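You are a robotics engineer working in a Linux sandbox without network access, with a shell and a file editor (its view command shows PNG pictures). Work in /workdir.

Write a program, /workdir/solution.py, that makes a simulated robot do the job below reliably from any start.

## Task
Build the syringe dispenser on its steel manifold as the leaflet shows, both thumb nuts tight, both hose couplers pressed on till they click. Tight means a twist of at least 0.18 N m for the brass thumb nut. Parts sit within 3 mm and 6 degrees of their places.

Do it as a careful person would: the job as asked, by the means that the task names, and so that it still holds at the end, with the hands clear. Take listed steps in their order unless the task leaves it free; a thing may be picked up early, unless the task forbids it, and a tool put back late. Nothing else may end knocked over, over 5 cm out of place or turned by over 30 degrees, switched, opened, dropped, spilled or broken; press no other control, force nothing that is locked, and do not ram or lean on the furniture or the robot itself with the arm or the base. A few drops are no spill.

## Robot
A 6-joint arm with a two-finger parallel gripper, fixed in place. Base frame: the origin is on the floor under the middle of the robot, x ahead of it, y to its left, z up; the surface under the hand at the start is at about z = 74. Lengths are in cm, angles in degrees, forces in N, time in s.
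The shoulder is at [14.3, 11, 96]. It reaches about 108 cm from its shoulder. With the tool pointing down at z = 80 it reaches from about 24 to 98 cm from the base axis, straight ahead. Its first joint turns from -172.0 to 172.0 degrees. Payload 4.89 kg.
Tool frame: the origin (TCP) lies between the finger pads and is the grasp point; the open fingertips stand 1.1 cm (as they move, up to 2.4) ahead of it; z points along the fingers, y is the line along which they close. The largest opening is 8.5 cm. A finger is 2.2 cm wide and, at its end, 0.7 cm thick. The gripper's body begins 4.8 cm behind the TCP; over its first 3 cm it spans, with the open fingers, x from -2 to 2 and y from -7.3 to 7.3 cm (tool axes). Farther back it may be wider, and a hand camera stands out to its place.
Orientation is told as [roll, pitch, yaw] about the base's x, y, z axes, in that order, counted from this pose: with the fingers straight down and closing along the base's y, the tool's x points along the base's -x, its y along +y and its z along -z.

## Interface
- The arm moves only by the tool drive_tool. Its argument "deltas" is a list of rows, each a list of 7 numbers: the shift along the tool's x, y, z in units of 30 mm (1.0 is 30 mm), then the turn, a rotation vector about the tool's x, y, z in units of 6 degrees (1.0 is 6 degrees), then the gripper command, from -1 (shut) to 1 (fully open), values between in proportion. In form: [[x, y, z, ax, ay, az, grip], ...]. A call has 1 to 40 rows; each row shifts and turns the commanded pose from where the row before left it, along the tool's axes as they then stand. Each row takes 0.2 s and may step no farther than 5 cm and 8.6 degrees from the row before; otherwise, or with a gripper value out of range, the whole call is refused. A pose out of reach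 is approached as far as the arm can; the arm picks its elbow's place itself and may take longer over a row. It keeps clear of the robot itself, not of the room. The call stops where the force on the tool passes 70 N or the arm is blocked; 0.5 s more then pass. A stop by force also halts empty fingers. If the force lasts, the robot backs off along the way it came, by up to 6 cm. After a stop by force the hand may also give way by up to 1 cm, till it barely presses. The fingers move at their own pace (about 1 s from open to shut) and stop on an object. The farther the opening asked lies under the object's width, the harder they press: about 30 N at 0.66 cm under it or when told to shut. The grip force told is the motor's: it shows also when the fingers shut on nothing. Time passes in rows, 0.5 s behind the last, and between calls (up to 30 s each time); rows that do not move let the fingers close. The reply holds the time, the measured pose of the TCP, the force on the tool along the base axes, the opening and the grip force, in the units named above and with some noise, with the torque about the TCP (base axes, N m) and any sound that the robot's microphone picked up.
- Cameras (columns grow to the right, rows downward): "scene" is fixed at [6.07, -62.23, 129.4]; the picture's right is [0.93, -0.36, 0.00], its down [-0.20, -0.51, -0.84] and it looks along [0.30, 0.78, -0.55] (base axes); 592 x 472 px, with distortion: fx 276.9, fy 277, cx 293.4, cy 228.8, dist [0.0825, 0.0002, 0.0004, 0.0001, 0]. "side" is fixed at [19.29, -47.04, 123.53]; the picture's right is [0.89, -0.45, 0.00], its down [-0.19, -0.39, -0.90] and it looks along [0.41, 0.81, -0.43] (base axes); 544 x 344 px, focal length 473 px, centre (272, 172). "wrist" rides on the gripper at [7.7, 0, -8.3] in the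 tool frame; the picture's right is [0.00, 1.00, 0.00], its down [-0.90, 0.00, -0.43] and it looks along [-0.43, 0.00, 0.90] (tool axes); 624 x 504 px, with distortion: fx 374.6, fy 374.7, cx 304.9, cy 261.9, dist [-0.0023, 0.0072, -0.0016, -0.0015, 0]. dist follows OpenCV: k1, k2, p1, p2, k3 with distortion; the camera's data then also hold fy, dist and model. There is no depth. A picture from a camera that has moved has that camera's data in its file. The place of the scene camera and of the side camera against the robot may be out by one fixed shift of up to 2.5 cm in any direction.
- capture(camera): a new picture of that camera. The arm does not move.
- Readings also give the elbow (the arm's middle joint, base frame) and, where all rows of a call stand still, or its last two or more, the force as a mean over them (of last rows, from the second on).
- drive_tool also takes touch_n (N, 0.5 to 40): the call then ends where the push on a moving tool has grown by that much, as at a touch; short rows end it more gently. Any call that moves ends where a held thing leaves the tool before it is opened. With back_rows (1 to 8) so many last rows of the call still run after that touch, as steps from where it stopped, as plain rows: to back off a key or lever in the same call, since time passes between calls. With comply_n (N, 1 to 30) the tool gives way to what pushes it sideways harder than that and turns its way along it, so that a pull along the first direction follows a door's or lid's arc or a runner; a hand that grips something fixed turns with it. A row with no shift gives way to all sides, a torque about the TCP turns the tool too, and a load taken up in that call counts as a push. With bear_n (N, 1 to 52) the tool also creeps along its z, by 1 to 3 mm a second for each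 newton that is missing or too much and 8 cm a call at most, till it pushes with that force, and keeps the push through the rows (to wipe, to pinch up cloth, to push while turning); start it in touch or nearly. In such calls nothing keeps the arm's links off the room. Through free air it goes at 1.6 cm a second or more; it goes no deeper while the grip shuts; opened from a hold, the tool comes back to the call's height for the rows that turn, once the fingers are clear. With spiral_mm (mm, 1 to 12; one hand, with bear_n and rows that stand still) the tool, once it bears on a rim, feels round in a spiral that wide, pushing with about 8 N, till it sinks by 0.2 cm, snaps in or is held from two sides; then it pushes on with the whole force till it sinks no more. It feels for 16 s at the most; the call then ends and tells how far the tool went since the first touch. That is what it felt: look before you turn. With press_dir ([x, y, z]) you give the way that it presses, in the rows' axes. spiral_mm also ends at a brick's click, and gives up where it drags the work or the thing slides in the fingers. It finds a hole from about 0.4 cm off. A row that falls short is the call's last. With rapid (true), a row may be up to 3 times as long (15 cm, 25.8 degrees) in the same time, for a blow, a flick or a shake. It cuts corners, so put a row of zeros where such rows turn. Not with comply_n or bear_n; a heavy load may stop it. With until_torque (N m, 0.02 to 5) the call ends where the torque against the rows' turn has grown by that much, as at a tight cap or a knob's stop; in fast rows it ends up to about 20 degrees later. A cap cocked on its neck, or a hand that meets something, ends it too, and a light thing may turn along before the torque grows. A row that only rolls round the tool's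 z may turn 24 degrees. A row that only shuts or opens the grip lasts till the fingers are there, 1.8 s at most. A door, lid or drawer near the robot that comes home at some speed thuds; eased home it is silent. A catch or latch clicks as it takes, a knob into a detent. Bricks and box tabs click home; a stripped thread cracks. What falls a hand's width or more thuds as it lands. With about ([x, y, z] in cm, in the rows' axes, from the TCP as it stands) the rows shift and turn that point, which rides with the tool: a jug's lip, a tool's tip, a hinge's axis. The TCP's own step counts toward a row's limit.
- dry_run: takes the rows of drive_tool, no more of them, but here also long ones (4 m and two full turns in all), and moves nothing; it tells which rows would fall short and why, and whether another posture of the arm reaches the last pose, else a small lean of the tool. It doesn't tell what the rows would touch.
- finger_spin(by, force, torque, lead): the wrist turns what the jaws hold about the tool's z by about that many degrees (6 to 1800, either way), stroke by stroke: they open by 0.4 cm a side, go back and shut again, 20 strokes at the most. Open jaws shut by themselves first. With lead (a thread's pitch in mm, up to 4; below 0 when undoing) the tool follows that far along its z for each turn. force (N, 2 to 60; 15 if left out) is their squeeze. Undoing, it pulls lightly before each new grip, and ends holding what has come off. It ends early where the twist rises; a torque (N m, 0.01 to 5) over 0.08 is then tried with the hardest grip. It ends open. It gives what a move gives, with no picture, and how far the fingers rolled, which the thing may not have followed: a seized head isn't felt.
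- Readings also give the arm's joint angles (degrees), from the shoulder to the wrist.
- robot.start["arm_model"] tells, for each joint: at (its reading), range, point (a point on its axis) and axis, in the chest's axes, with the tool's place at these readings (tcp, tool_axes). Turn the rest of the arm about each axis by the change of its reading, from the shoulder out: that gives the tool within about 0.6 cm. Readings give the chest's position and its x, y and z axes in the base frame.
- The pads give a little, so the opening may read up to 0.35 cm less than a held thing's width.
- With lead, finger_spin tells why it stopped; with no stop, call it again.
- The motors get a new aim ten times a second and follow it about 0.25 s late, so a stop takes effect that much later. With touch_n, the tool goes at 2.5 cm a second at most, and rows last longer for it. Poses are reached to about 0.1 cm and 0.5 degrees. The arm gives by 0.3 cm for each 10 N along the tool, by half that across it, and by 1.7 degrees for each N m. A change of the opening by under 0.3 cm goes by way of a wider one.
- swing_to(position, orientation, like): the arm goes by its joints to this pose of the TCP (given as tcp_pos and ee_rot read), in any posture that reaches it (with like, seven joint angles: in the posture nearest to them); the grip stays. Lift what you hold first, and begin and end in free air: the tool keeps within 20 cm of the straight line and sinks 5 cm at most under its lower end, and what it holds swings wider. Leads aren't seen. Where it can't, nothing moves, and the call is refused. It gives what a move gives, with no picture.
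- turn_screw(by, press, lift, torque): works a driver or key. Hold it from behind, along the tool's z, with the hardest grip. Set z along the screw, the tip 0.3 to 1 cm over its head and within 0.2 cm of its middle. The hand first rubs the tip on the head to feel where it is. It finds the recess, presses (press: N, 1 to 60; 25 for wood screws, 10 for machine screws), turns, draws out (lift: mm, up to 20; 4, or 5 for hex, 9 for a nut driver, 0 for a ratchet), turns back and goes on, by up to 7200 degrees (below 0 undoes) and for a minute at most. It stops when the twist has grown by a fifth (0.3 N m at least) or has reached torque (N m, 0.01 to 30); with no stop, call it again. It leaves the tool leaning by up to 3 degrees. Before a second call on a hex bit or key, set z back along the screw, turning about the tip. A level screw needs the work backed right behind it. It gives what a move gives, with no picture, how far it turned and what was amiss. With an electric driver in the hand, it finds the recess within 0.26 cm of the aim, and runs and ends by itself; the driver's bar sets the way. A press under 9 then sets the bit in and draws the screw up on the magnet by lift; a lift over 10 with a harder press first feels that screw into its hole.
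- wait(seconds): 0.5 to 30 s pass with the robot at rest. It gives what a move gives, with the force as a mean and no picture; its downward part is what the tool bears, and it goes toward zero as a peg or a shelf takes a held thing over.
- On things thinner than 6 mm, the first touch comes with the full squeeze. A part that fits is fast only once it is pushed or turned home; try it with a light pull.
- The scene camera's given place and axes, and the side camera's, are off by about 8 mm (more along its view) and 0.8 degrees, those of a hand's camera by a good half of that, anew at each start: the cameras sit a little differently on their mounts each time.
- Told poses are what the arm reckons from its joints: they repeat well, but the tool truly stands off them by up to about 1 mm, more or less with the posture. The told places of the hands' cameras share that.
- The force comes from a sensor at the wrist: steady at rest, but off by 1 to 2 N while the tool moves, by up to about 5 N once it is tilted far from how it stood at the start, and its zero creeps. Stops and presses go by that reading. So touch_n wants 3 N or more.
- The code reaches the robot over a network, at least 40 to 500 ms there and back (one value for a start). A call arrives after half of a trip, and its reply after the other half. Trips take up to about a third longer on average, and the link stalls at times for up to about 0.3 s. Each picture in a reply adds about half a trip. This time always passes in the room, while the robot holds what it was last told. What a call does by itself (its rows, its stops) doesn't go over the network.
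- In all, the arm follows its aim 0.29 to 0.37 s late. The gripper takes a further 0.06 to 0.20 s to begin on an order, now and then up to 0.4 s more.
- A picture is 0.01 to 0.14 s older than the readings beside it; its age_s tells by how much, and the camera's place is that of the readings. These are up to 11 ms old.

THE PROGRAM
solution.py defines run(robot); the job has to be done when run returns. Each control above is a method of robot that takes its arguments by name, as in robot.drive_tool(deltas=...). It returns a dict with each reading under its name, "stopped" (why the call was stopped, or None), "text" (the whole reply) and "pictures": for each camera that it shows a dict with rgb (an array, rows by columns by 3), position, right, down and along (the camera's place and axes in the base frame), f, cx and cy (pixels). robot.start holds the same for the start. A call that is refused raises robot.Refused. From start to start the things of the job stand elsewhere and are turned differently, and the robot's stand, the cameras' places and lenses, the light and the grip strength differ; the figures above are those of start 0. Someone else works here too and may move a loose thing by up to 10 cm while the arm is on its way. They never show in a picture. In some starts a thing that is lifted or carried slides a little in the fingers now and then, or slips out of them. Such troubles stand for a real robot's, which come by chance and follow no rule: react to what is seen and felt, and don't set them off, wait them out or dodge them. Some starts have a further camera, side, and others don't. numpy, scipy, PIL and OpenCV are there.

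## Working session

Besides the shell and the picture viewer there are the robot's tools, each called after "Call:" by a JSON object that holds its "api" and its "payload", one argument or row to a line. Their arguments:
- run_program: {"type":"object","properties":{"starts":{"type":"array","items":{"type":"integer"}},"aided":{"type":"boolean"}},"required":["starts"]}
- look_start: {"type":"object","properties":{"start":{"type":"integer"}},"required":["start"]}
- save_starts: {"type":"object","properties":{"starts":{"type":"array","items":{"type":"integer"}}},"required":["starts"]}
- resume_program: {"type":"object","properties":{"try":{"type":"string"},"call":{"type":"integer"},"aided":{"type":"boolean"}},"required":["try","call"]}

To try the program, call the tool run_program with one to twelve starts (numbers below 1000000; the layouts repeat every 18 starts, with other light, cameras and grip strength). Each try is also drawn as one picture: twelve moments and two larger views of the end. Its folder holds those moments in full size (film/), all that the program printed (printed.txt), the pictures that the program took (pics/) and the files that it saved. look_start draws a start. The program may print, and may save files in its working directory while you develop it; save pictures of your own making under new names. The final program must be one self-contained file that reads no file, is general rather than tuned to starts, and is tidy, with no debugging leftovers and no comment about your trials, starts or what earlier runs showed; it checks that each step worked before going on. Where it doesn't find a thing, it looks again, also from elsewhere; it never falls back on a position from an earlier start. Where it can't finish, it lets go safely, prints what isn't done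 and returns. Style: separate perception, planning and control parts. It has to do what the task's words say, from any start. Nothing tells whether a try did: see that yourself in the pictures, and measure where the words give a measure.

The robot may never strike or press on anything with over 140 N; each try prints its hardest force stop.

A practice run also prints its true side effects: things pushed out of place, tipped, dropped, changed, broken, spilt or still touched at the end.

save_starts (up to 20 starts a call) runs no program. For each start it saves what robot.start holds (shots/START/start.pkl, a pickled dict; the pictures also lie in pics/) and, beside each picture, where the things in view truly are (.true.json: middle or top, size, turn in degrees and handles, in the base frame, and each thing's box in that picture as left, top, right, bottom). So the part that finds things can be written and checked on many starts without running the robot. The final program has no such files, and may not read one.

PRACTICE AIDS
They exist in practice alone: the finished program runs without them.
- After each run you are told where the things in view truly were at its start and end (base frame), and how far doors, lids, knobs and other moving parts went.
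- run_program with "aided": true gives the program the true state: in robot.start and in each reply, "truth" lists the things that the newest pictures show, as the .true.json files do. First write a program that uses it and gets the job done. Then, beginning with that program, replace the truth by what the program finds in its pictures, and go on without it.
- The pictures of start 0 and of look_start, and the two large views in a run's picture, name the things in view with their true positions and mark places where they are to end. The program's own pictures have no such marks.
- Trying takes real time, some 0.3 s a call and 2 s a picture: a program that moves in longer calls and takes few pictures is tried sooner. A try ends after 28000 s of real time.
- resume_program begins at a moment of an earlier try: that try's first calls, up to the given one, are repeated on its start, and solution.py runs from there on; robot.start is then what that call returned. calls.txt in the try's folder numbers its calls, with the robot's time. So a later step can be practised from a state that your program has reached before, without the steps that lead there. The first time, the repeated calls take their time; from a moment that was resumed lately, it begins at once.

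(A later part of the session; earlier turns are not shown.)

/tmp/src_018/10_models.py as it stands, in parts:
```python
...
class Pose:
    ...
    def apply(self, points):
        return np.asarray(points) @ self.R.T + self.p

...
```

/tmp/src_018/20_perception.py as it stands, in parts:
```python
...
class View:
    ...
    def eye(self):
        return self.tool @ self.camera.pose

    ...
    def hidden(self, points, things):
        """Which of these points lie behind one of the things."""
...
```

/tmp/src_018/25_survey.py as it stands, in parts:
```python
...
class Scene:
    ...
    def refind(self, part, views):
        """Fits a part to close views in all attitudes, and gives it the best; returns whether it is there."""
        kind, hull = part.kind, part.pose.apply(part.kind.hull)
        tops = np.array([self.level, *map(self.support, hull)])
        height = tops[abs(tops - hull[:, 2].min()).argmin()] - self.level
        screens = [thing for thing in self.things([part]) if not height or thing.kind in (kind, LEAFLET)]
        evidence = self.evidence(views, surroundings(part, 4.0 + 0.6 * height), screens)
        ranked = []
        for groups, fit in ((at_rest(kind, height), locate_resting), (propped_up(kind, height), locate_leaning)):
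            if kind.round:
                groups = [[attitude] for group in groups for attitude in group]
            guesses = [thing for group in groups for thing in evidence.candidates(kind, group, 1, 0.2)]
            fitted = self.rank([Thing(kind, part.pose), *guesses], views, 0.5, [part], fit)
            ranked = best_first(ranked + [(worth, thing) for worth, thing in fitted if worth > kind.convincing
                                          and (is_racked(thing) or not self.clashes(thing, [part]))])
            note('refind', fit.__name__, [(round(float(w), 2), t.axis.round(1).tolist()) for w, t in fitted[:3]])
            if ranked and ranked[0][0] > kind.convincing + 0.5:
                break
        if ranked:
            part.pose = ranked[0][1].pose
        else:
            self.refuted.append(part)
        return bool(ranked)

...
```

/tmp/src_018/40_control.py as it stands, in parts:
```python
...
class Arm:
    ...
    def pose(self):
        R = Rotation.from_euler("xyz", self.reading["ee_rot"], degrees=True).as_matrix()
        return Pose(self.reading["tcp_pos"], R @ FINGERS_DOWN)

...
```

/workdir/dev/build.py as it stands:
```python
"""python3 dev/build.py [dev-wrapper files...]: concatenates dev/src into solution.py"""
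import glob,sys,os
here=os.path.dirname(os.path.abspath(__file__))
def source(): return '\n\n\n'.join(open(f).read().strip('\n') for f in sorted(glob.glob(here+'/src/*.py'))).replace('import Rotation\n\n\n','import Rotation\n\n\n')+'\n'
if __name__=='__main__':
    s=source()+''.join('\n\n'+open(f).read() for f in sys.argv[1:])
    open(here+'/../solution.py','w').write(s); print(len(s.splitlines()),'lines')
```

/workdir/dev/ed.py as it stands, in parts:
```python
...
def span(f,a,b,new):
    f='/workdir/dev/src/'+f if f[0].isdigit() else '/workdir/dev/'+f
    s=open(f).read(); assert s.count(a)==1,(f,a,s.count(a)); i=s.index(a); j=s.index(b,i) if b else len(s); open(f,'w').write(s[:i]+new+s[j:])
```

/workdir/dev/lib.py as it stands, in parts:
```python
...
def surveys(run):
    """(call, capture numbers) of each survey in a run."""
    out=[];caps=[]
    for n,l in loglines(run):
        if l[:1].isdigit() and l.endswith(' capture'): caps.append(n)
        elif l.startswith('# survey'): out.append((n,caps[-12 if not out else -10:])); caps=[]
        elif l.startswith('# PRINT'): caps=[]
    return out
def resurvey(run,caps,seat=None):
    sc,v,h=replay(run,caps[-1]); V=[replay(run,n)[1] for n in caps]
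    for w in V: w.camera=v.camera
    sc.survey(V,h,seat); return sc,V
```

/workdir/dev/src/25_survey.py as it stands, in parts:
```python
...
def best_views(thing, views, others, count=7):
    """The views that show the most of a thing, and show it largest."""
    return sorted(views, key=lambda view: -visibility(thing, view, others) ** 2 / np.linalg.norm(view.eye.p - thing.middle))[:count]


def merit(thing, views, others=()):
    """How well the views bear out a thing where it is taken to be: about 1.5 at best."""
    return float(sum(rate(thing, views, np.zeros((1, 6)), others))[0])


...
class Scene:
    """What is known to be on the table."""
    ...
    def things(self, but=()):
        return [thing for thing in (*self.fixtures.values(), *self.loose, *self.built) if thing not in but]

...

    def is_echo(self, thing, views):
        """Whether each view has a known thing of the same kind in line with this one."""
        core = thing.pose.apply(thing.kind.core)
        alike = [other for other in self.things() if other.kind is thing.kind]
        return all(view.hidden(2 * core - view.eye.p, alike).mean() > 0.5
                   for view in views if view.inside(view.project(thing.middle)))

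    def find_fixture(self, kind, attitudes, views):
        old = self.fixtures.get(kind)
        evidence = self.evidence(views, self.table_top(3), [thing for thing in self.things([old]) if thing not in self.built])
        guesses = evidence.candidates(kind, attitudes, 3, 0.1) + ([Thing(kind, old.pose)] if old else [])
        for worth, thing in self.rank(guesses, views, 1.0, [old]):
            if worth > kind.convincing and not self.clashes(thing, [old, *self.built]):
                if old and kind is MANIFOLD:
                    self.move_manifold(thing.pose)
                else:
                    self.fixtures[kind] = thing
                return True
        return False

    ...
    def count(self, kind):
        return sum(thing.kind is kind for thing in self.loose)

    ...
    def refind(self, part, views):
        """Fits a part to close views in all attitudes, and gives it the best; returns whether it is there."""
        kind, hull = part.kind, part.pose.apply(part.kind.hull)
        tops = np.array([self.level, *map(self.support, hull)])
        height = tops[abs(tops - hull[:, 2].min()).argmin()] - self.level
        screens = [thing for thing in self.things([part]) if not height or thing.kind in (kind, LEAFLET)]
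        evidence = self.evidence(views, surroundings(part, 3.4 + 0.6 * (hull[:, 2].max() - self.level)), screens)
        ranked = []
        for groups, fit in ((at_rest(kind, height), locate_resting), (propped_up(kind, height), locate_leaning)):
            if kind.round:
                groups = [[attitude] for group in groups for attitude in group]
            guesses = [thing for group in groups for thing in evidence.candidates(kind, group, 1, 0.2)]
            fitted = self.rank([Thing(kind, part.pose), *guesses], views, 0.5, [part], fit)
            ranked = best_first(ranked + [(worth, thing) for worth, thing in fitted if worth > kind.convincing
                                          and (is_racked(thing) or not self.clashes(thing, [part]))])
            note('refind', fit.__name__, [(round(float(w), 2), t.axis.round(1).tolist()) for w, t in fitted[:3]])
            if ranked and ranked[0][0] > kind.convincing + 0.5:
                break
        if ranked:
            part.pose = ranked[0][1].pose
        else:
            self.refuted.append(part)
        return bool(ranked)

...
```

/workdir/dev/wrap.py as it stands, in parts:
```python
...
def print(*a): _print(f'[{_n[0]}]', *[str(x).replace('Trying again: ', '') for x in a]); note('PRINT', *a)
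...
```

```bash
cd /workdir/dev; python3 - <<'E'
from ed import *
span('25_survey.py','''    def is_echo(self, thing, views):''','''    def find_fixture''','''    def is_echo(self, thing, views):
        """Whether a thing shows only in those views that have a known one of its kind in line with it."""
        core, others = thing.pose.apply(thing.kind.core), self.things()
        alike = [other for other in others if other.kind is thing.kind]
        clear = [view for view in views if view.hidden(2 * core - view.eye.p, alike).mean() < 0.5]
        return len(clear) < len(views) and merit(thing, best_views(thing, clear, others), others) < 0.7 * thing.kind.convincing

''')
E
cat > t_tmp.py <<'E'
from lib import *
import lib, multiprocessing as mp
def one(a):
    run,i=a
    n,caps=surveys(run)[i]; out=[]
    echo=Scene.is_echo
    def spy(s,t,v):
        r=echo(s,t,v)
        if r: out.append(f'echo {t.kind.name} {t.pose.p}')
        return r
    Scene.is_echo=spy
    sc,V=resurvey(run,caps); Scene.is_echo=echo
    miss={k.name:n-sc.count(k)-sum(t.kind is k for t in sc.built) for k,n in sc.LOOSE.items()}
    return f'{run} {n} {out} missing { {k:v for k,v in miss.items() if v} }'
jobs=[(os.path.basename(r),i) for r in sorted(glob.glob('/workdir/runs/018_*')) for i in range(min(3,len(surveys(os.path.basename(r)))))]
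for s in mp.Pool(2).imap(one,jobs): print(s,flush=True)
E
time python3 t_tmp.py
```

```text
018_start2019 33 [] missing {}
018_start2019 183 [] missing {}
018_start2022 33 [] missing {}
018_start2023 33 [] missing {}
018_start2023 120 [] missing {}
018_start2023 377 [] missing {}
018_start2025 33 [] missing {}
018_start2026 33 [] missing {}
018_start2026 396 [] missing {}
018_start2027 33 [] missing {}
018_start2030 33 [] missing {}
018_start2031 33 [] missing {}
018_start2032 33 [] missing {}
018_start2032 137 ['echo barrel [81.93 64.05 74.87]'] missing {}
018_start2032 210 [] missing {}
018_start2033 33 [] missing {}
018_start2033 172 [] missing {}
018_start2033 200 [] missing {}
real	1m38.340s
user	3m9.200s
sys	0m1.250s
```

```bash
cd /workdir/dev; (time python3 t_sur.py) 2>&1 | grep -v "^ *$" | cut -c1-60,200-330 | grep -i "ERR\|NO MAN\|real\|Trace\|Error"; (time python3 t_fall.py) 2>&1 | grep -v "refind locate" | cut -c1-130
```

```text
    ERR ['hi-reject barrel [67.03 38.63 74.79] [ 1.   -0.06 
    ERR ['barrel@[75.3 52.  74.9] [ 0.09 -0.82  0.07] tilt90
    ERR ['hi-reject blue coupler [ 67.71 -20.25  74.  ] [0. 
    ERR ['hi-reject barrel [72.   46.7  74.88] [-0.8  -0.6  
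real	1m30.052s
1011 741 bar 7s [(1, [(0.65, 1.0)], 0), (2, [(1.85, 0.1), (0.72, 0.7)], 0)]
      err [-0.   -0.02 -0.09] axis [ 0.98 -0.18  0.  ]
      refind(3) True err [-0.03  0.01 -0.09] axis [ 0.98 -0.18  0.  ] 0s
1012 478 plate 8s [(1, [(0.88, 1.6)], 0), (5, [(2.31, 0.1), (1.3, 3.6), (1.18, 3.6)], 0.73)]
      err [ 0.06  0.05 -0.09] axis [0. 0. 1.]
      refind(2) True err [ 0.06  0.06 -0.09] axis [0. 0. 1.] 0s
1015 579 plate 6s [(1, [(2.31, 0.5)], 0)]
      err [ 0.04  0.14 -0.45] axis [0. 0. 1.]
      refind(2) True err [ 0.05  0.15 -0.45] axis [0. 0. 1.] 0s
1015 873 bar 33s [(1, [(1.19, 1.2)], 0), (4, [(0.86, 2.8), (0.84, 1.3), (0.81, 3.7)], 0.34), (17, [(1.86, 0.1), (1.86, 0.1), (1.86
      err [-0.02 -0.02 -0.11] axis [-0.18 -0.22  0.96]
      refind(3) True err [-0.05  0.03 -0.11] axis [-0.18 -0.22  0.96] 0s
1016 664 plate 7s [(1, [(1.43, 0.1)], 0)]
      err [-0.12 -0.08 -0.03] axis [0. 0. 1.]
      refind(3) True err [-0.07 -0.04 -0.05] axis [0.16 0.01 0.99] 3s
1010 683 plunger 22s [(4, [(0.68, 22.0), (0.59, 17.9), (0.54, 12.9)], 0.68), (18, [(0.91, 26.2), (0.73, 12.9), (0.67, 31.3)], 0.91
      err [-0.03 -0.05 -0.04] axis [0.26 0.6  0.76]
      refind(3) True err [-0.01  0.02 -0.11] axis [0.28 0.59 0.76] 3s
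1010 683 plunger 21s [(4, [(0.68, 22.0), (0.59, 17.9), (0.54, 12.9)], 0.68), (18, [(0.91, 26.2), (0.73, 12.9), (0.67, 31.3)], 0.91
      err [-0.03 -0.05 -0.04] axis [0.26 0.6  0.76]
      refind(3) True err [-0.01  0.02 -0.11] axis [0.28 0.59 0.76] 2s
1010 704 plunger 19s [(4, [(0.7, 13.1), (0.65, 22.3), (0.61, 8.7)], 0.7), (15, [(0.92, 26.2), (0.76, 31.2), (0.65, 19.9)], 0.92), 
      err [-0.02  0.01 -0.17] axis [0.28 0.63 0.72]
      refind(3) True err [-0.    0.05 -0.18] axis [0.27 0.6  0.75] 2s
1025 882 plunger 23s [(4, [(0.85, 17.5), (0.64, 13.4), (0.61, 7.1)], 0.85), (11, [(1.11, 26.9), (0.79, 26.4), (0.58, 15.4)], 1.11)
      err [ 0.07  0.01 -0.07] axis [-0.34  0.57  0.75]
      refind(3) True err [ 0.1   0.05 -0.1 ] axis [-0.34  0.56  0.75] 3s
1025 903 plunger 23s [(4, [(1.0, 7.0), (0.67, 17.7), (0.63, 9.3)], 1.0), (10, [(0.96, 26.8), (0.95, 25.1), (0.72, 3.2)], 0.96), (3
      err [ 0.08  0.   -0.08] axis [-0.35  0.57  0.74]
      refind(3) True err [ 0.76  2.71 -2.19] axis [-0.04  1.   -0.05] 3s
1019 303 barrel 15s [(16, [(0.86, 1.6), (0.02, 65.5), (-0.04, 47.6)], 0.02), (7, [(0.94, 4.1), (0.94, 1.5), (0.85, 1.9)], 0.94), (
      err [ 0.22 -0.35  0.25] axis [ 0.33 -0.74  0.58]
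      refind(3) True err [ 0.3  -0.2   0.15] axis [ 0.36 -0.72  0.59] 3s
1019 324 barrel 14s [(13, [(1.14, 4.5), (1.04, 7.1), (1.03, 1.9)], 1.14), (6, [(0.96, 1.4), (0.95, 1.9), (0.94, 4.1)], 0.94), (6, 
      err [ 0.21 -0.32  0.27] axis [ 0.34 -0.73  0.59]
      refind(3) True err [ 0.27 -0.26  0.17] axis [ 0.34 -0.73  0.59] 3s
1014 725 plunger 9s [(4, [(0.77, 9.1), (0.66, 6.5), (0.62, 7.3)], 0.77), (17, [(1.65, 0.1), (0.81, 60.1), (0.77, 2.6)], 0.81)]
      err [ 0.02  0.01 -0.14] axis [-0.43  0.9   0.1 ]
      refind(3) True err [0.02 0.02 0.03] axis [-0.42  0.9   0.11] 3s
1012 766 plunger 11s [(4, [(0.89, 17.5), (0.66, 5.3), (0.66, 13.2)], 0.89), (11, [(1.76, 0.1), (0.86, 26.2), (0.85, 26.0)], 0.86)]
      err [ 0.05 -0.01  0.01] axis [0.64 0.76 0.11]
      refind(3) True err [ 0.04 -0.03  0.04] axis [0.64 0.76 0.09] 3s
1018 218 ring 11s [(8, [(0.64, 61.4), (0.63, 66.2), (0.58, 62.5)], 0.64), (14, [(2.07, 0.1), (1.47, 0.4), (0.87, 33.1)], 0.87)]
      err [-0.    0.02 -0.08] axis [0. 0. 1.]
      refind(2) True err [ 0.03  0.04 -0.08] axis [0. 0. 1.] 2s
1025 429 sleeve 8s [(12, [(2.13, 12.0), (2.13, 12.0), (-0.02, 15.2)], 2.13), (6, [(2.14, 0.1), (1.13, 1.7), (0.98, 1.4)], 0)]
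      err [ 0.04 -0.   -0.05] axis [ 0.99  0.1  -0.01]
      refind(3) True err [0.07 0.   0.02] axis [-0.99 -0.1  -0.  ] 3s
1023 655 nut 7s []

real	2m21.796s
user	4m38.308s
sys	0m0.841s
```

```bash
cd /workdir/dev; python3 t_fall.py "1025 903" | cut -c1-300; sed -i 's/surroundings(part, 3.4 + 0.6 \* (hull\[:, 2\].max() - self.level)), screens)/surroundings(part, 4.0 + 0.6 * height), screens)/' src/25_survey.py;  python3 t_fall.py "1025 903" | cut -c1-300; sed -i 's/surroundings(part, 4.0 + 0.6 \* height), screens)/surroundings(part, 3.4 + 0.6 * (hull[:, 2].max() - self.level)), screens)/' src/25_survey.py; grep -n "surroundings(part" src/25_survey.py; python3 lg.py 016_start1025 895 915 | cut -c1-200
```

```text
1025 903 plunger 22s [(4, [(1.0, 7.0), (0.67, 17.7), (0.63, 9.3)], 1.0), (10, [(0.96, 26.8), (0.95, 25.1), (0.72, 3.2)], 0.96), (34, [(1.48, 0.1), (1.04, 0.8), (1.0, 1.3)], 0.79)]
      err [ 0.08  0.   -0.08] axis [-0.35  0.57  0.74]
      refind locate_resting [(1.67, [-0.0, 1.0, -0.1]), (1.5, [-0.1, 1.0, 0.0]), (1.44, [-0.3, 0.5, 0.8])]
      refind(3) True err [ 0.76  2.71 -2.19] axis [-0.04  1.   -0.05] 2s
1025 903 plunger 20s [(4, [(1.0, 7.0), (0.67, 17.7), (0.63, 9.3)], 1.0), (10, [(0.96, 26.8), (0.95, 25.1), (0.72, 3.2)], 0.96), (34, [(1.48, 0.1), (1.04, 0.8), (1.0, 1.3)], 0.79)]
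      err [ 0.08  0.   -0.08] axis [-0.35  0.57  0.74]
      refind locate_resting [(1.44, [-0.3, 0.5, 0.8]), (1.23, [0.9, -0.4, 0.0]), (1.2, [-0.1, -1.0, 0.1])]
      refind locate_leaning [(1.59, [-0.1, 1.0, -0.1]), (1.43, [-0.4, 0.4, 0.8]), (1.4, [-0.3, 0.5, 0.8])]
      refind(3) True err [ 0.22  0.08 -0.21] axis [-0.35  0.54  0.77] 18s
359:        evidence = self.evidence(views, surroundings(part, 3.4 + 0.6 * (hull[:, 2].max() - self.level)), screens)
896 5r [-11.76 -8.79 -0.08] g8.5 p[55.55 61.78 108.05] e[0.0 0.2 0.4] F[-0.8 0.5 -0.8] g8.47/0.1
898 6r [ -6.39 -16.03 0.08] g8.5 p[62.0 45.66 108.04] e[-0.2 -0.1 -0.2] F[-0.6 0.0 -0.4] g8.47/0.0
900 9r [ -0.03 -25.86 0.13] g8.5 p[61.97 19.8 107.97] e[0.0 0.0 -0.1] F[-0.2 0.1 -0.3] g8.47/0.0
902 9r [ -0.04 -25.02 0.01] g8.5 p[62.03 -5.21 108.05] e[-0.1 0.0 -0.1] F[-0.8 0.5 -0.6] g8.47/0.1
903 # unseen plunger 0.21 0.44
903 # survey {plate: 1 bar: 1 sleeve: 2 barrel: 0 nut: 2 coupler: 0 ring: 0 plunger: 0} [leaflet manifold peg board rest plunger rack] [(spacer sleeve array([66.9 41.95 74.68]))]
903 # PRINT Trying again: no plunger was found.
904 1r [0. 0. 0.] g8.5 p[62.04 -5.19 108.03] e[-0.2 0.1 -0.1] F[-0.6 0.4 -0.8] g8.47/0.1
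905 14r [-0.02 0.03 7.03] g8.5 p[62.0 -5.17 100.95] e[-0.1 0.0 -104.5] F[-0.6 0.2 -0.4] g8.47/0.1
907 25r [-0.02 0. -0.05] g8.5 p[62.01 -5.16 101.04] e[0.1 0.0 95.2] F[-0.4 0.2 -0.6] g8.47/0.1
909 12r [ 9.32 13.05 -6.9 ] g8.5 p[43.95 -4.18 107.91] e[0.0 -0.4 0.0] F[-0.6 0.6 -0.6] g8.47/0.1
911 9r [-0. 26.95 -0.05] g8.5 p[44.04 22.72 108.0] e[-0.1 0.1 -0.1] F[-0.9 0.3 -0.5] g8.47/0.1
913 9r [ 0.06 25.06 0.02] g8.5 p[44.01 47.72 108.02] e[0.1 0.1 -0.2] F[-0.5 -0.1 -0.8] g8.47/0.2
915 8r [ 0.22 22.76 0.08] g8.5 p[43.71 70.49 108.06] e[0.0 0.0 0.2] F[-0.6 0.0 -0.9] g8.47/0.0
```

```bash
cd /workdir; (cd dev; python3 t_plan.py 2>&1 | tail -5 | cut -c1-200); python3 dev/build.py dev/wrap.py; rm -rf /tmp/src_019; cp -r dev/src /tmp/src_019; df -h /workdir | tail -1; du -sh runs
```

```text
209  3s
210  barrel:3.00/1.4/10 3s
211  barrel:2.72/1.4/10 4s
212  barrel(L):1.62/1.4/0>[53. 22.] barrel(L):1.27/1.4/0>[58. 60.] 4s
214  barrel:1.44/1.4/10 barrel:3.00/1.4/30>[64. 46.] barrel:1.22/1.4/10 ring:3.00/1.4/10 5s
2095 lines
/dev/vda        252G  7.0G   75G   9% /
5.4G	runs
```

Call:
{"api": "run_program", "payload": {
  "starts": [2033,3006,3007,3008,3010,3011,3014,3018,3019,3023]
}}

```text
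start 2033: the program ran to its end; ended at 1361 s after 570 calls; force stops 0; side effects: none; picture: runs/020_start2033/film.png
truly, at the start (base frame, cm): dispenser manifold middle [69.0, 29.8, 79.6], turned -92.0 degrees; seal ring middle [47.7, 43.9, 74.5], turned 109.0 degrees; amber barrel middle [59.5, 30.2, 77.2], turned 178.0 degrees; plunger middle [78.5, 16.1, 77.8], turned -94.0 degrees; seal ring middle [59.2, 33.9, 74.5], turned -133.0 degrees; amber barrel middle [54.9, 56.7, 77.2], turned 127.0 degrees; plunger middle [78.2, 11.5, 77.8], turned -94.0 degrees; seal ring middle [76.1, 75.5, 74.5], turned -168.0 degrees; amber barrel middle [81.7, 29.5, 77.2], turned -72.0 degrees; plunger middle [77.8, 6.9, 77.8], turned -94.0 degrees; seal ring middle [51.8, 43.8, 74.5], turned 15.0 degrees; amber barrel middle [52.4, 46.2, 77.2], turned 112.0 degrees; plunger middle [77.5, 2.3, 77.8], turned -94.0 degrees; clamp plate middle [61.8, 3.7, 75.9], turned -68.0 degrees; drive bar middle [55.4, 1.1, 76.1], turned -68.0 degrees; spacer sleeve middle [71.5, 47.0, 78.5], turned -99.0 degrees
truly, at the end (base frame, cm): dispenser manifold middle [69.0, 29.8, 79.6], turned -92.0 degrees; seal ring middle [70.0, 31.5, 77.1], turned 98.0 degrees; amber barrel middle [70.1, 35.1, 80.7], turned 175.0 degrees; plunger middle [70.1, 35.1, 83.2], turned -97.0 degrees; seal ring middle [70.2, 35.2, 77.1], turned 70.0 degrees; amber barrel middle [69.8, 24.3, 80.7], turned 121.0 degrees; plunger middle [70.0, 31.5, 83.2], turned -96.0 degrees; seal ring middle [69.8, 24.4, 77.1], turned 148.0 degrees; amber barrel middle [70.0, 31.5, 80.7], turned -85.0 degrees; plunger middle [69.9, 28.0, 83.2], turned -100.0 degrees; seal ring middle [70.0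, 27.9, 77.1], turned 11.0 degrees; amber barrel middle [70.0, 27.9, 80.7], turned 116.0 degrees; plunger middle [69.8, 24.4, 83.2], turned -96.0 degrees; clamp plate middle [70.0, 29.8, 83.5], turned -92.0 degrees; drive bar middle [70.0, 29.8, 85.8], turned -92.0 degrees; spacer sleeve middle [70.3, 38.7, 79.9], turned -100.0 degrees
[98] the seal ring is not in the fingers.
[206] the fingers did not close on the seal ring.
[570] The dispenser is built.

start 3006: the program ran to its end; ended at 1316 s after 591 calls; force stops 0; side effects: none; picture: runs/020_start3006/film.png
truly, at the start (base frame, cm): dispenser manifold middle [70.1, 20.9, 79.6], turned 179.0 degrees; seal ring middle [63.3, 75.0, 74.5], turned 61.0 degrees; amber barrel middle [74.7, 65.2, 77.2], turned 121.0 degrees; plunger middle [75.2, 8.9, 77.8], turned -96.0 degrees; seal ring middle [47.4, 51.4, 74.5], turned 65.0 degrees; amber barrel middle [79.4, 38.7, 77.2], turned -16.0 degrees; plunger middle [74.6, 4.4, 77.8], turned -96.0 degrees; seal ring middle [56.4, 29.2, 74.5], turned 107.0 degrees; amber barrel middle [52.2, 49.5, 74.9], turned -113.0 degrees; plunger middle [74.1, -0.2, 77.8], turned -96.0 degrees; seal ring middle [53.0, 15.0, 74.5], turned -27.0 degrees; amber barrel middle [60.8, 54.6, 77.2], turned 147.0 degrees; plunger middle [73.6, -4.8, 77.8], turned -96.0 degrees; clamp plate middle [64.9, 4.4, 75.9], turned -78.0 degrees; drive bar middle [58.0, 2.9, 76.1], turned -78.0 degrees; spacer sleeve middle [70.1, 45.7, 78.5], turned -100.0 degrees
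truly, at the end (base frame, cm): dispenser manifold middle [70.1, 20.9, 79.6], turned 179.0 degrees; seal ring middle [64.7, 20.0, 77.1], turned 54.0 degrees; amber barrel middle [68.3, 20.0, 80.7], turned 121.0 degrees; plunger middle [75.5, 19.9, 83.2], turned -117.0 degrees; seal ring middle [68.2, 19.9, 77.1], turned 63.0 degrees; amber barrel middle [75.5, 19.9, 80.7], turned -16.0 degrees; plunger middle [71.8, 19.9, 83.2], turned -97.0 degrees; seal ring middle [75.5, 19.8, 77.1], turned 106.0 degrees; amber barrel middle [64.7, 20.0, 80.7], turned -46.0 degrees; plunger middle [68.3, 20.0, 83.2], turned -98.0 degrees; seal ring middle [71.9, 20.0, 77.1], turned -29.0 degrees; amber barrel middle [71.8, 19.9, 80.7], turned 146.0 degrees; plunger middle [64.7, 20.0, 83.2], turned -106.0 degrees; clamp plate middle [70.1, 19.9, 83.5], turned 179.0 degrees; drive bar middle [70.0, 20.0, 85.8], turned 179.0 degrees; spacer sleeve middle [79.1, 19.8, 79.9], turned -101.0 degrees
[162] the fingers did not close on the seal ring.
[206] the seal ring is not in the fingers.
[591] The dispenser is built.

start 3007: the program ran to its end; ended at 1341 s after 508 calls; force stops 0; side effects: none; picture: runs/020_start3007/film.png
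truly, at the start (base frame, cm): dispenser manifold middle [59.9, -34.6, 79.6], turned 71.0 degrees; seal ring middle [42.4, -12.8, 74.5], turned -164.0 degrees; amber barrel middle [50.8, 4.8, 77.2], turned -130.0 degrees; plunger middle [66.1, -51.9, 77.8], turned -96.0 degrees; seal ring middle [70.5, -39.6, 74.5], turned -119.0 degrees; amber barrel middle [51.1, -0.6, 77.2], turned 88.0 degrees; plunger middle [65.7, -56.5, 77.8], turned -96.0 degrees; seal ring middle [80.7, 5.8, 74.5], turned 153.0 degrees; amber barrel middle [80.3, 8.4, 77.2], turned -89.0 degrees; plunger middle [65.2, -61.1, 77.8], turned -96.0 degrees; seal ring middle [48.8, -22.2, 74.5], turned 82.0 degrees; amber barrel middle [53.6, -5.0, 78.3], turned 131.0 degrees; plunger middle [64.8, -65.7, 77.8], turned -96.0 degrees; clamp plate middle [46.8, -55.7, 75.9], turned -79.0 degrees; drive bar middle [40.0, -57.0, 76.1], turned -79.0 degrees; spacer sleeve middle [52.9, -15.6, 78.5], turned -83.0 degrees
truly, at the end (base frame, cm): dispenser manifold middle [59.9, -34.6, 79.6], turned 71.0 degrees; seal ring middle [59.5, -32.5, 77.1], turned -150.0 degrees; amber barrel middle [59.5, -32.6, 80.7], turned -129.0 degrees; plunger middle [57.2, -39.3, 83.2], turned -94.0 degrees; seal ring middle [57.2, -39.3, 77.1], turned -118.0 degrees; amber barrel middle [58.4, -35.9, 80.7], turned 89.0 degrees; plunger middle [58.4, -36.0, 83.2], turned -95.0 degrees; seal ring middle [60.7, -29.2, 77.1], turned 154.0 degrees; amber barrel middle [60.7, -29.1, 80.7], turned -88.0 degrees; plunger middle [59.5, -32.6, 83.2], turned -94.0 degrees; seal ring middle [58.4, -36.0, 77.1], turned 50.0 degrees; amber barrel middle [57.2, -39.3, 80.7], turned 132.0 degrees; plunger middle [60.7,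 -29.1, 83.2], turned -94.0 degrees; clamp plate middle [58.9, -34.2, 83.5], turned -109.0 degrees; drive bar middle [58.9, -34.3, 85.8], turned -109.0 degrees; spacer sleeve middle [61.8, -25.8, 79.9], turned -81.0 degrees
[140] the seal ring is not in the fingers.
[508] The dispenser is built.

start 3008: the program ran to its end; ended at 1189 s after 524 calls; force stops 0; side effects: none; picture: runs/020_start3008/film.png
truly, at the start (base frame, cm): dispenser manifold middle [71.3, 20.4, 79.6], turned -90.0 degrees; seal ring middle [63.3, 17.4, 74.5], turned -79.0 degrees; amber barrel middle [52.4, 43.7, 77.2], turned -163.0 degrees; plunger middle [72.6, 0.4, 77.8], turned -78.0 degrees; seal ring middle [64.8, 56.4, 74.5], turned 176.0 degrees; amber barrel middle [50.8, 37.7, 77.2], turned -142.0 degrees; plunger middle [73.5, -4.1, 77.8], turned -78.0 degrees; seal ring middle [51.0, 15.8, 74.5], turned -126.0 degrees; amber barrel middle [66.3, 38.7, 74.9], turned 87.0 degrees; plunger middle [74.5, -8.6, 77.8], turned -78.0 degrees; seal ring middle [58.9, 31.6, 74.5], turned 177.0 degrees; amber barrel middle [80.2, 57.6, 77.2], turned -56.0 degrees; plunger middle [75.4, -13.1, 77.8], turned -78.0 degrees; clamp plate middle [57.5, 1.9, 75.9], turned -59.0 degrees; drive bar middle [51.5, -1.7, 76.1], turned -59.0 degrees; spacer sleeve middle [72.8, 40.4, 78.5], turned -90.0 degrees
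truly, at the end (base frame, cm): dispenser manifold middle [71.3, 20.4, 79.6], turned -90.0 degrees; seal ring middle [72.3, 25.8, 77.1], turned -123.0 degrees; amber barrel middle [72.3, 22.2, 80.7], turned -163.0 degrees; plunger middle [72.4, 25.8, 83.2], turned -79.0 degrees; seal ring middle [72.2, 15.0, 77.1], turned 175.0 degrees; amber barrel middle [72.3, 25.7, 80.7], turned -142.0 degrees; plunger middle [72.3, 22.1, 83.2], turned -78.0 degrees; seal ring middle [72.3, 18.6, 77.1], turned -130.0 degrees; amber barrel middle [72.2, 15.0, 80.7], turned 12.0 degrees; plunger middle [72.2, 18.6, 83.2], turned -79.0 degrees; seal ring middle [72.2, 22.2, 77.1], turned 176.0 degrees; amber barrel middle [72.2, 18.6, 80.7], turned -61.0 degrees; plunger middle [72.2, 15.0, 83.2], turned -79.0 degrees; clamp plate middle [72.3, 20.4, 83.5], turned -90.0 degrees; drive bar middle [72.3, 20.5, 85.8], turned -90.0 degrees; spacer sleeve middle [72.4, 29.4, 79.9], turned -91.0 degrees
[524] The dispenser is built.

start 3010: the program ran to its end; ended at 1116 s after 499 calls; force stops 0; side effects: none; picture: runs/020_start3010/film.png
truly, at the start (base frame, cm): dispenser manifold middle [69.3, 7.1, 79.6], turned -70.0 degrees; seal ring middle [49.7, 2.2, 74.5], turned -2.0 degrees; amber barrel middle [65.1, 44.3, 77.2], turned -86.0 degrees; plunger middle [78.3, -8.0, 77.8], turned -94.0 degrees; seal ring middle [49.6, 36.2, 74.5], turned 107.0 degrees; amber barrel middle [51.4, 35.6, 77.2], turned -82.0 degrees; plunger middle [78.0, -12.5, 77.8], turned -94.0 degrees; seal ring middle [59.9, 55.1, 74.5], turned 9.0 degrees; amber barrel middle [60.6, 29.7, 77.2], turned 124.0 degrees; plunger middle [77.7, -17.1, 77.8], turned -94.0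 degrees; seal ring middle [80.4, 18.5, 74.5], turned -91.0 degrees; amber barrel middle [67.1, 51.0, 77.2], turned 31.0 degrees; plunger middle [77.4, -21.7, 77.8], turned -94.0 degrees; clamp plate middle [63.1, -15.8, 75.9], turned -57.0 degrees; drive bar middle [57.2, -19.7, 76.1], turned -57.0 degrees; spacer sleeve middle [69.0, 25.0, 78.5], turned -86.0 degrees
truly, at the end (base frame, cm): dispenser manifold middle [69.3, 7.1, 79.6], turned -70.0 degrees; seal ring middle [68.3, 12.5, 77.1], turned 48.0 degrees; amber barrel middle [70.8, 5.8, 80.7], turned -87.0 degrees; plunger middle [68.3, 12.5, 83.2], turned -133.0 degrees; seal ring middle [70.8, 5.8, 77.1], turned 107.0 degrees; amber barrel middle [69.6, 9.1, 80.7], turned -92.0 degrees; plunger middle [69.6, 9.1, 83.2], turned -94.0 degrees; seal ring middle [72.0, 2.4, 77.1], turned 4.0 degrees; amber barrel middle [68.3, 12.5, 80.7], turned 125.0 degrees; plunger middle [70.8, 5.7, 83.2], turned -93.0 degrees; seal ring middle [69.5, 9.2, 77.1], turned -101.0 degrees; amber barrel middle [72.1, 2.4, 80.7], turned 33.0 degrees; plunger middle [72.0, 2.4, 83.2], turned -93.0 degrees; clamp plate middle [70.1, 7.4, 83.5], turned -70.0 degrees; drive bar middle [70.1, 7.4, 85.8], turned -70.0 degrees; spacer sleeve middle [67.0, 15.9, 79.9], turned -84.0 degrees
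[499] The dispenser is built.

start 3011: the program ran to its end; ended at 1298 s after 559 calls; force stops 0; side effects: none; picture: runs/020_start3011/film.png
truly, at the start (base frame, cm): dispenser manifold middle [56.4, 13.5, 79.6], turned -97.0 degrees; seal ring middle [53.8, 44.7, 74.5], turned -19.0 degrees; amber barrel middle [53.2, 49.0, 77.2], turned -104.0 degrees; plunger middle [64.3, -3.6, 77.8], turned -77.0 degrees; seal ring middle [39.5, 29.8, 74.5], turned 54.0 degrees; amber barrel middle [68.6, 7.8, 77.2], turned -27.0 degrees; plunger middle [65.3, -8.1, 77.8], turned -77.0 degrees; seal ring middle [53.3, 37.0, 74.5], turned 90.0 degrees; amber barrel middle [43.5, 29.1, 75.3], turned 111.0 degrees; plunger middle [66.4, -12.6, 77.8], turned -77.0 degrees; seal ring middle [46.2, 3.9, 74.5], turned 36.0 degrees; amber barrel middle [61.7, 28.2, 77.2], turned -168.0 degrees; plunger middle [67.5, -17.0, 77.8], turned -77.0 degrees; clamp plate middle [56.3, -16.0, 75.9], turned -95.0 degrees; drive bar middle [49.4, -15.4, 76.1], turned -95.0 degrees; spacer sleeve middle [59.5, 33.5, 78.5], turned -90.0 degrees
truly, at the end (base frame, cm): dispenser manifold middle [56.4, 13.5, 79.6], turned -97.0 degrees; seal ring middle [56.8, 7.9, 77.1], turned -25.0 degrees; amber barrel middle [57.2, 11.5, 80.7], turned -102.0 degrees; plunger middle [58.1, 18.7, 83.2], turned -74.0 degrees; seal ring middle [57.2, 11.5, 77.1], turned 35.0 degrees; amber barrel middle [58.1, 18.7, 80.7], turned -24.0 degrees; plunger middle [57.7, 15.1, 83.2], turned -74.0 degrees; seal ring middle [57.6, 15.1, 77.1], turned 94.0 degrees; amber barrel middle [56.8, 8.0, 80.7], turned 11.0 degrees; plunger middle [57.2, 11.5, 83.2], turned -73.0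 degrees; seal ring middle [58.0, 18.7, 77.1], turned 64.0 degrees; amber barrel middle [57.7, 15.1, 80.7], turned -166.0 degrees; plunger middle [56.8, 8.1, 83.2], turned -74.0 degrees; clamp plate middle [57.5, 13.3, 83.5], turned -97.0 degrees; drive bar middle [57.4, 13.4, 85.8], turned -97.0 degrees; spacer sleeve middle [58.5, 22.2, 79.9], turned -98.0 degrees
[351] the clamp plate is not in the fingers.
[559] The dispenser is built.

start 3014: the program ran to its end; ended at 1165 s after 497 calls; force stops 0; side effects: none; picture: runs/020_start3014/film.png
truly, at the start (base frame, cm): dispenser manifold middle [73.2, 21.4, 79.6], turned 1.0 degrees; seal ring middle [62.3, 68.6, 74.5], turned -71.0 degrees; amber barrel middle [63.5, 59.4, 77.2], turned -142.0 degrees; plunger middle [78.0, 6.0, 77.8], turned -76.0 degrees; seal ring middle [79.9, 66.6, 74.5], turned -176.0 degrees; amber barrel middle [57.4, 50.1, 77.2], turned 175.0 degrees; plunger middle [79.1, 1.5, 77.8], turned -76.0 degrees; seal ring middle [62.7, 51.5, 74.5], turned 70.0 degrees; amber barrel middle [60.7, 36.4, 77.2], turned 40.0 degrees; plunger middle [80.1, -3.0, 77.8], turned -76.0 degrees; seal ring middle [76.9, 40.9, 74.5], turned -23.0 degrees; amber barrel middle [70.3, 50.0, 77.2], turned -60.0 degrees; plunger middle [81.2, -7.5, 77.8], turned -76.0 degrees; clamp plate middle [67.5, -3.3, 75.9], turned -114.0 degrees; drive bar middle [61.1, -0.4, 76.1], turned -114.0 degrees; spacer sleeve middle [75.9, 49.1, 78.5], turned -89.0 degrees
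truly, at the end (base frame, cm): dispenser manifold middle [73.2, 21.4, 79.6], turned 1.0 degrees; seal ring middle [78.5, 22.5, 77.1], turned -90.0 degrees; amber barrel middle [78.5, 22.5, 80.7], turned -138.0 degrees; plunger middle [67.8, 22.4, 83.2], turned -86.0 degrees; seal ring middle [75.0, 22.5, 77.1], turned -156.0 degrees; amber barrel middle [74.9, 22.4, 80.7], turned 171.0 degrees; plunger middle [71.3, 22.4, 83.2], turned -76.0 degrees; seal ring middle [71.3, 22.4, 77.1], turned 70.0 degrees; amber barrel middle [67.8, 22.3, 80.7], turned 41.0 degrees; plunger middle [74.9, 22.5, 83.2], turned -76.0 degrees; seal ring middle [67.8, 22.3, 77.1], turned -23.0 degrees; amber barrel middle [71.3, 22.4, 80.7], turned -74.0 degrees; plunger middle [78.5, 22.6, 83.2], turned -78.0 degrees; clamp plate middle [73.2, 22.4, 83.5], turned -179.0 degrees; drive bar middle [73.1, 22.4, 85.8], turned -179.0 degrees; spacer sleeve middle [64.1, 22.3, 79.9], turned -89.0 degrees
[497] The dispenser is built.

start 3018: the program ran to its end; ended at 1238 s after 498 calls; force stops 0; side effects: none; picture: runs/020_start3018/film.png
truly, at the start (base frame, cm): dispenser manifold middle [72.8, 17.5, 79.6], turned -102.0 degrees; seal ring middle [49.5, 37.6, 74.5], turned 46.0 degrees; amber barrel middle [54.8, 56.8, 77.2], turned 86.0 degrees; plunger middle [76.5, -3.6, 77.8], turned -82.0 degrees; seal ring middle [64.8, 34.9, 74.5], turned 79.0 degrees; amber barrel middle [60.0, 35.0, 78.1], turned 145.0 degrees; plunger middle [77.1, -8.2, 77.8], turned -82.0 degrees; seal ring middle [60.4, 34.7, 74.5], turned 129.0 degrees; amber barrel middle [81.8, 47.0, 77.2], turned -125.0 degrees; plunger middle [77.7, -12.8, 77.8], turned -82.0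 degrees; seal ring middle [59.4, 6.9, 74.5], turned 88.0 degrees; amber barrel middle [53.7, 26.8, 77.2], turned -132.0 degrees; plunger middle [78.3, -17.3, 77.8], turned -82.0 degrees; clamp plate middle [66.4, -10.8, 75.9], turned -87.0 degrees; drive bar middle [59.4, -11.2, 76.1], turned -87.0 degrees; spacer sleeve middle [66.5, 41.8, 78.5], turned -73.0 degrees
truly, at the end (base frame, cm): dispenser manifold middle [72.8, 17.5, 79.6], turned -102.0 degrees; seal ring middle [72.7, 12.0, 77.1], turned 105.0 degrees; amber barrel middle [72.6, 12.1, 80.7], turned 84.0 degrees; plunger middle [74.9, 22.6, 83.2], turned -86.0 degrees; seal ring middle [74.2, 19.1, 77.1], turned 66.0 degrees; amber barrel middle [75.0, 22.6, 80.7], turned 143.0 degrees; plunger middle [74.1, 19.1, 83.2], turned -85.0 degrees; seal ring middle [73.4, 15.5, 77.1], turned 127.0 degrees; amber barrel middle [73.4, 15.6, 80.7], turned -126.0 degrees; plunger middle [73.4, 15.6, 83.2], turned -84.0 degrees; seal ring middle [75.0, 22.6, 77.1], turned 137.0 degrees; amber barrel middle [74.2, 19.1, 80.7], turned -134.0 degrees; plunger middle [72.6, 12.1, 83.2], turned -85.0 degrees; clamp plate middle [73.8, 17.3, 83.5], turned -102.0 degrees; drive bar middle [73.8, 17.4, 85.8], turned -102.0 degrees; spacer sleeve middle [75.7, 26.1, 79.9], turned -75.0 degrees
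[498] The dispenser is built.

start 3019: the program ran to its end; ended at 1057 s after 484 calls; force stops 0; side effects: none; picture: runs/020_start3019/film.png
truly, at the start (base frame, cm): dispenser manifold middle [66.3, 27.0, 79.6], turned 73.0 degrees; seal ring middle [50.3, 61.3, 74.5], turned -82.0 degrees; amber barrel middle [70.3, 65.3, 77.2], turned -24.0 degrees; plunger middle [69.6, 6.5, 77.8], turned -92.0 degrees; seal ring middle [47.6, 29.7, 74.5], turned -9.0 degrees; amber barrel middle [74.5, 55.9, 77.2], turned -24.0 degrees; plunger middle [69.4, 1.9, 77.8], turned -92.0 degrees; seal ring middle [49.2, 38.4, 74.5], turned 10.0 degrees; amber barrel middle [57.2, 70.0, 77.2], turned 106.0 degrees; plunger middle [69.3, -2.7, 77.8], turned -92.0 degrees; seal ring middle [56.8, 41.2, 74.5], turned -75.0 degrees; amber barrel middle [74.5, 41.5, 77.2], turned -69.0 degrees; plunger middle [69.1, -7.3, 77.8], turned -92.0 degrees; clamp plate middle [58.8, -1.7, 75.9], turned -112.0 degrees; drive bar middle [52.3, 0.9, 76.1], turned -112.0 degrees; spacer sleeve middle [63.8, 48.1, 78.5], turned -96.0 degrees
truly, at the end (base frame, cm): dispenser manifold middle [66.3, 27.0, 79.6], turned 72.0 degrees; seal ring middle [66.9, 32.5, 77.1], turned -31.0 degrees; amber barrel middle [65.9, 29.1, 80.7], turned -21.0 degrees; plunger middle [63.7, 22.1, 83.2], turned -99.0 degrees; seal ring middle [64.8, 25.6, 77.1], turned -16.0 degrees; amber barrel middle [64.8, 25.6, 80.7], turned -21.0 degrees; plunger middle [64.8, 25.6, 83.2], turned -89.0 degrees; seal ring middle [65.9, 29.0, 77.1], turned 14.0 degrees; amber barrel middle [66.9, 32.5, 80.7], turned 109.0 degrees; plunger middle [65.8, 29.1, 83.2], turned -89.0 degrees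; seal ring middle [63.7, 22.2, 77.1], turned -23.0 degrees; amber barrel middle [63.7, 22.2, 80.7], turned -68.0 degrees; plunger middle [66.9, 32.5, 83.2], turned -90.0 degrees; clamp plate middle [65.3, 27.2, 83.5], turned -108.0 degrees; drive bar middle [65.4, 27.4, 85.8], turned -108.0 degrees; spacer sleeve middle [68.0, 35.9, 79.9], turned -95.0 degrees
[484] The dispenser is built.

start 3023: the program ran to its end; ended at 1138 s after 518 calls; force stops 0; side effects: none; picture: runs/020_start3023/film.png
truly, at the start (base frame, cm): dispenser manifold middle [69.0, 29.8, 79.6], turned -92.0 degrees; seal ring middle [47.7, 43.9, 74.5], turned 109.0 degrees; amber barrel middle [59.5, 30.2, 77.2], turned 178.0 degrees; plunger middle [78.5, 16.1, 77.8], turned -94.0 degrees; seal ring middle [59.2, 33.9, 74.5], turned -133.0 degrees; amber barrel middle [54.9, 56.7, 77.2], turned 127.0 degrees; plunger middle [78.2, 11.5, 77.8], turned -94.0 degrees; seal ring middle [76.1, 75.5, 74.5], turned -168.0 degrees; amber barrel middle [81.7, 29.5, 77.2], turned -72.0 degrees; plunger middle [77.8, 6.9, 77.8], turned -94.0 degrees; seal ring middle [51.8, 43.8, 74.5], turned 15.0 degrees; amber barrel middle [52.4, 46.2, 77.2], turned 112.0 degrees; plunger middle [77.5, 2.3, 77.8], turned -94.0 degrees; clamp plate middle [61.8, 3.7, 75.9], turned -68.0 degrees; drive bar middle [55.4, 1.1, 76.1], turned -68.0 degrees; spacer sleeve middle [71.5, 47.0, 78.5], turned -99.0 degrees
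truly, at the end (base frame, cm): dispenser manifold middle [68.9, 29.8, 79.6], turned -92.0 degrees; seal ring middle [70.0, 31.6, 77.1], turned 116.0 degrees; amber barrel middle [70.1, 35.2, 80.7], turned 175.0 degrees; plunger middle [70.1, 35.2, 83.2], turned -96.0 degrees; seal ring middle [70.1, 35.1, 77.1], turned -158.0 degrees; amber barrel middle [69.8, 24.4, 80.7], turned 125.0 degrees; plunger middle [70.1, 31.5, 83.2], turned -96.0 degrees; seal ring middle [69.8, 24.4, 77.1], turned -127.0 degrees; amber barrel middle [70.1, 31.6, 80.7], turned -74.0 degrees; plunger middle [69.9, 28.0, 83.2], turned -97.0 degrees; seal ring middle [69.9, 28.0, 77.1], turned 10.0 degrees; amber barrel middle [69.9, 28.0, 80.7], turned 110.0 degrees; plunger middle [69.8, 24.4, 83.2], turned -96.0 degrees; clamp plate middle [70.0, 29.8, 83.5], turned -92.0 degrees; drive bar middle [70.0, 29.8, 85.8], turned -92.0 degrees; spacer sleeve middle [70.3, 38.8, 79.9], turned -101.0 degrees
[518] The dispenser is built.
```

```bash
cd /workdir/runs; for r in 020_*; do echo "$r: $(grep -o 'heard[^|]*' $r/log.txt | sed 's/heard: //' | tr -d ' ' | tr '\n' ' ' | cut -c1-150)"; grep "finger_spin" $r/log.txt | grep -o "torque': [0-9.]*\|stopped[^|]*" | tr '\n' ' ' | cut -c1-420; echo; done; grep -h "finger_spin" 020_start3019/log.txt | cut -c1-700
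```

```text
020_start2033: snap snap 
torque': 0.25 torque': 0.25 torque': 0.25 stopped: the twist at the wrist rose to the torque asked for torque': 0.25 torque': 0.25 torque': 0.25 stopped: the twist at the wrist rose to the torque asked for 

020_start3006: snap snap 
torque': 0.25 torque': 0.25 torque': 0.25 stopped: the twist at the wrist rose to the torque asked for torque': 0.25 torque': 0.25 torque': 0.25 stopped: the twist at the wrist rose to the torque asked for 

020_start3007: snap snap 
torque': 0.25 torque': 0.25 torque': 0.25 stopped: the twist at the wrist rose to the torque asked for torque': 0.25 torque': 0.25 torque': 0.25 stopped: the twist at the wrist rose to the torque asked for 

020_start3008: snap snap 
torque': 0.25 torque': 0.25 torque': 0.25 stopped: the twist at the wrist rose to the torque asked for torque': 0.25 torque': 0.25 torque': 0.25 stopped: the twist at the wrist rose to the torque asked for 

020_start3010: snap snap 
torque': 0.25 torque': 0.25 torque': 0.25 stopped: the twist at the wrist rose to the torque asked for torque': 0.25 torque': 0.25 torque': 0.25 stopped: the twist at the wrist rose to the torque asked for 

020_start3011: snap snap thud 
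torque': 0.25 torque': 0.25 torque': 0.25 stopped: the twist at the wrist rose to the torque asked for torque': 0.25 torque': 0.25 torque': 0.25 stopped: the twist at the wrist rose to the torque asked for 

020_start3014: snap snap 
torque': 0.25 torque': 0.25 torque': 0.25 stopped: the twist at the wrist rose to the torque asked for torque': 0.25 torque': 0.25 torque': 0.25 stopped: the twist at the wrist rose to the torque asked for 

020_start3018: snap snap 
torque': 0.25 torque': 0.25 torque': 0.25 stopped: the twist at the wrist rose to the torque asked for torque': 0.25 torque': 0.25 torque': 0.25 stopped: the twist at the wrist rose to the torque asked for 

020_start3019: snap snap 
torque': 0.25 torque': 0.25 torque': 0.25 stopped: the twist at the wrist rose to the torque asked for torque': 0.25 torque': 0.25 torque': 0.25 stopped: the twist at the wrist rose to the torque asked for 

020_start3023: snap snap 
torque': 0.25 torque': 0.25 torque': 0.25 stopped: the twist at the wrist rose to the torque asked for torque': 0.25 torque': 0.25 torque': 0.25 stopped: the twist at the wrist rose to the torque asked for 

341 finger_spin {'by': 1800, 'force': 20, 'torque': 0.25, 'lead': 0.8} t601.4 p[62.64, 18.75, 86.73] e[-0.3, 0.8, -147.8] F[0.6, 0.2, 0.4] M[-0.03, 0.1, 0.01] g3.82/0.0 mean force: [0.8, -0.21, 0.18] | fingers rolled: 1120.0 | strokes: 7
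342 finger_spin {'by': 1800, 'force': 20, 'torque': 0.25, 'lead': 0.8} t664.9 p[62.58, 18.75, 86.52] e[0.7, 0.5, -148.1] F[-0.3, 0.3, 0.8] M[-0.05, -0.03, 0.02] g3.82/0.0 mean force: [-0.38, 0.26, 0.82] | fingers rolled: 900.0 | strokes: 6
344 finger_spin {'by': 1800, 'force': 20, 'torque': 0.25, 'lead': 0.8} t691.3 p[62.56, 18.83, 86.71] e[0.4, -0.1, -76.9] F[-0.5, 0.4, 0.2] M[-0.07, -0.07, 0.01] g3.74/0.0 mean force: [-0.3, 0.48, 0.22] | fingers rolled: 128.0 | strokes: 3 | stopped: the twist at the wrist rose to the torque asked for
366 finger_spin {'by': 1800, 'force': 20, 'torque': 0.25, 'lead': 0.8} t785.8 p[68.0, 35.87, 86.87] e[-0.1, -0.8, -127.4] F[0.5, 0.9, 0.8] M[-0.15, 0.07, 0.02] g3.82/0.1 mean force: [0.46, 1.04, 0.8] | fingers rolled: 920.0 | strokes: 6
367 finger_spin {'by': 1800, 'force': 20, 'torque': 0.25, 'lead': 0.8} t849.1 p[68.03, 35.85, 86.56] e[-1.0, -0.3, -126.9] F[0.1, 0.9, 0.2] M[-0.14, 0.02, 0.02] g3.82/0.0 mean force: [0.08, 0.93, 0.35] | fingers rolled: 900.0 | strokes: 6
369 finger_spin {'by': 1800, 'force': 20, 'torque': 0.25, 'lead': 0.8} t886.6 p[68.06, 35.87, 86.73] e[-0.8, 0.4, -74.2] F[0.0, 0.1, 0.0] M[-0.02, 0.01, 0.02] g3.82/0.1 mean force: [-0.18, 0.31, 0.07] | fingers rolled: 315.0 | strokes: 4 | stopped: the twist at the wrist rose to the torque asked for
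```

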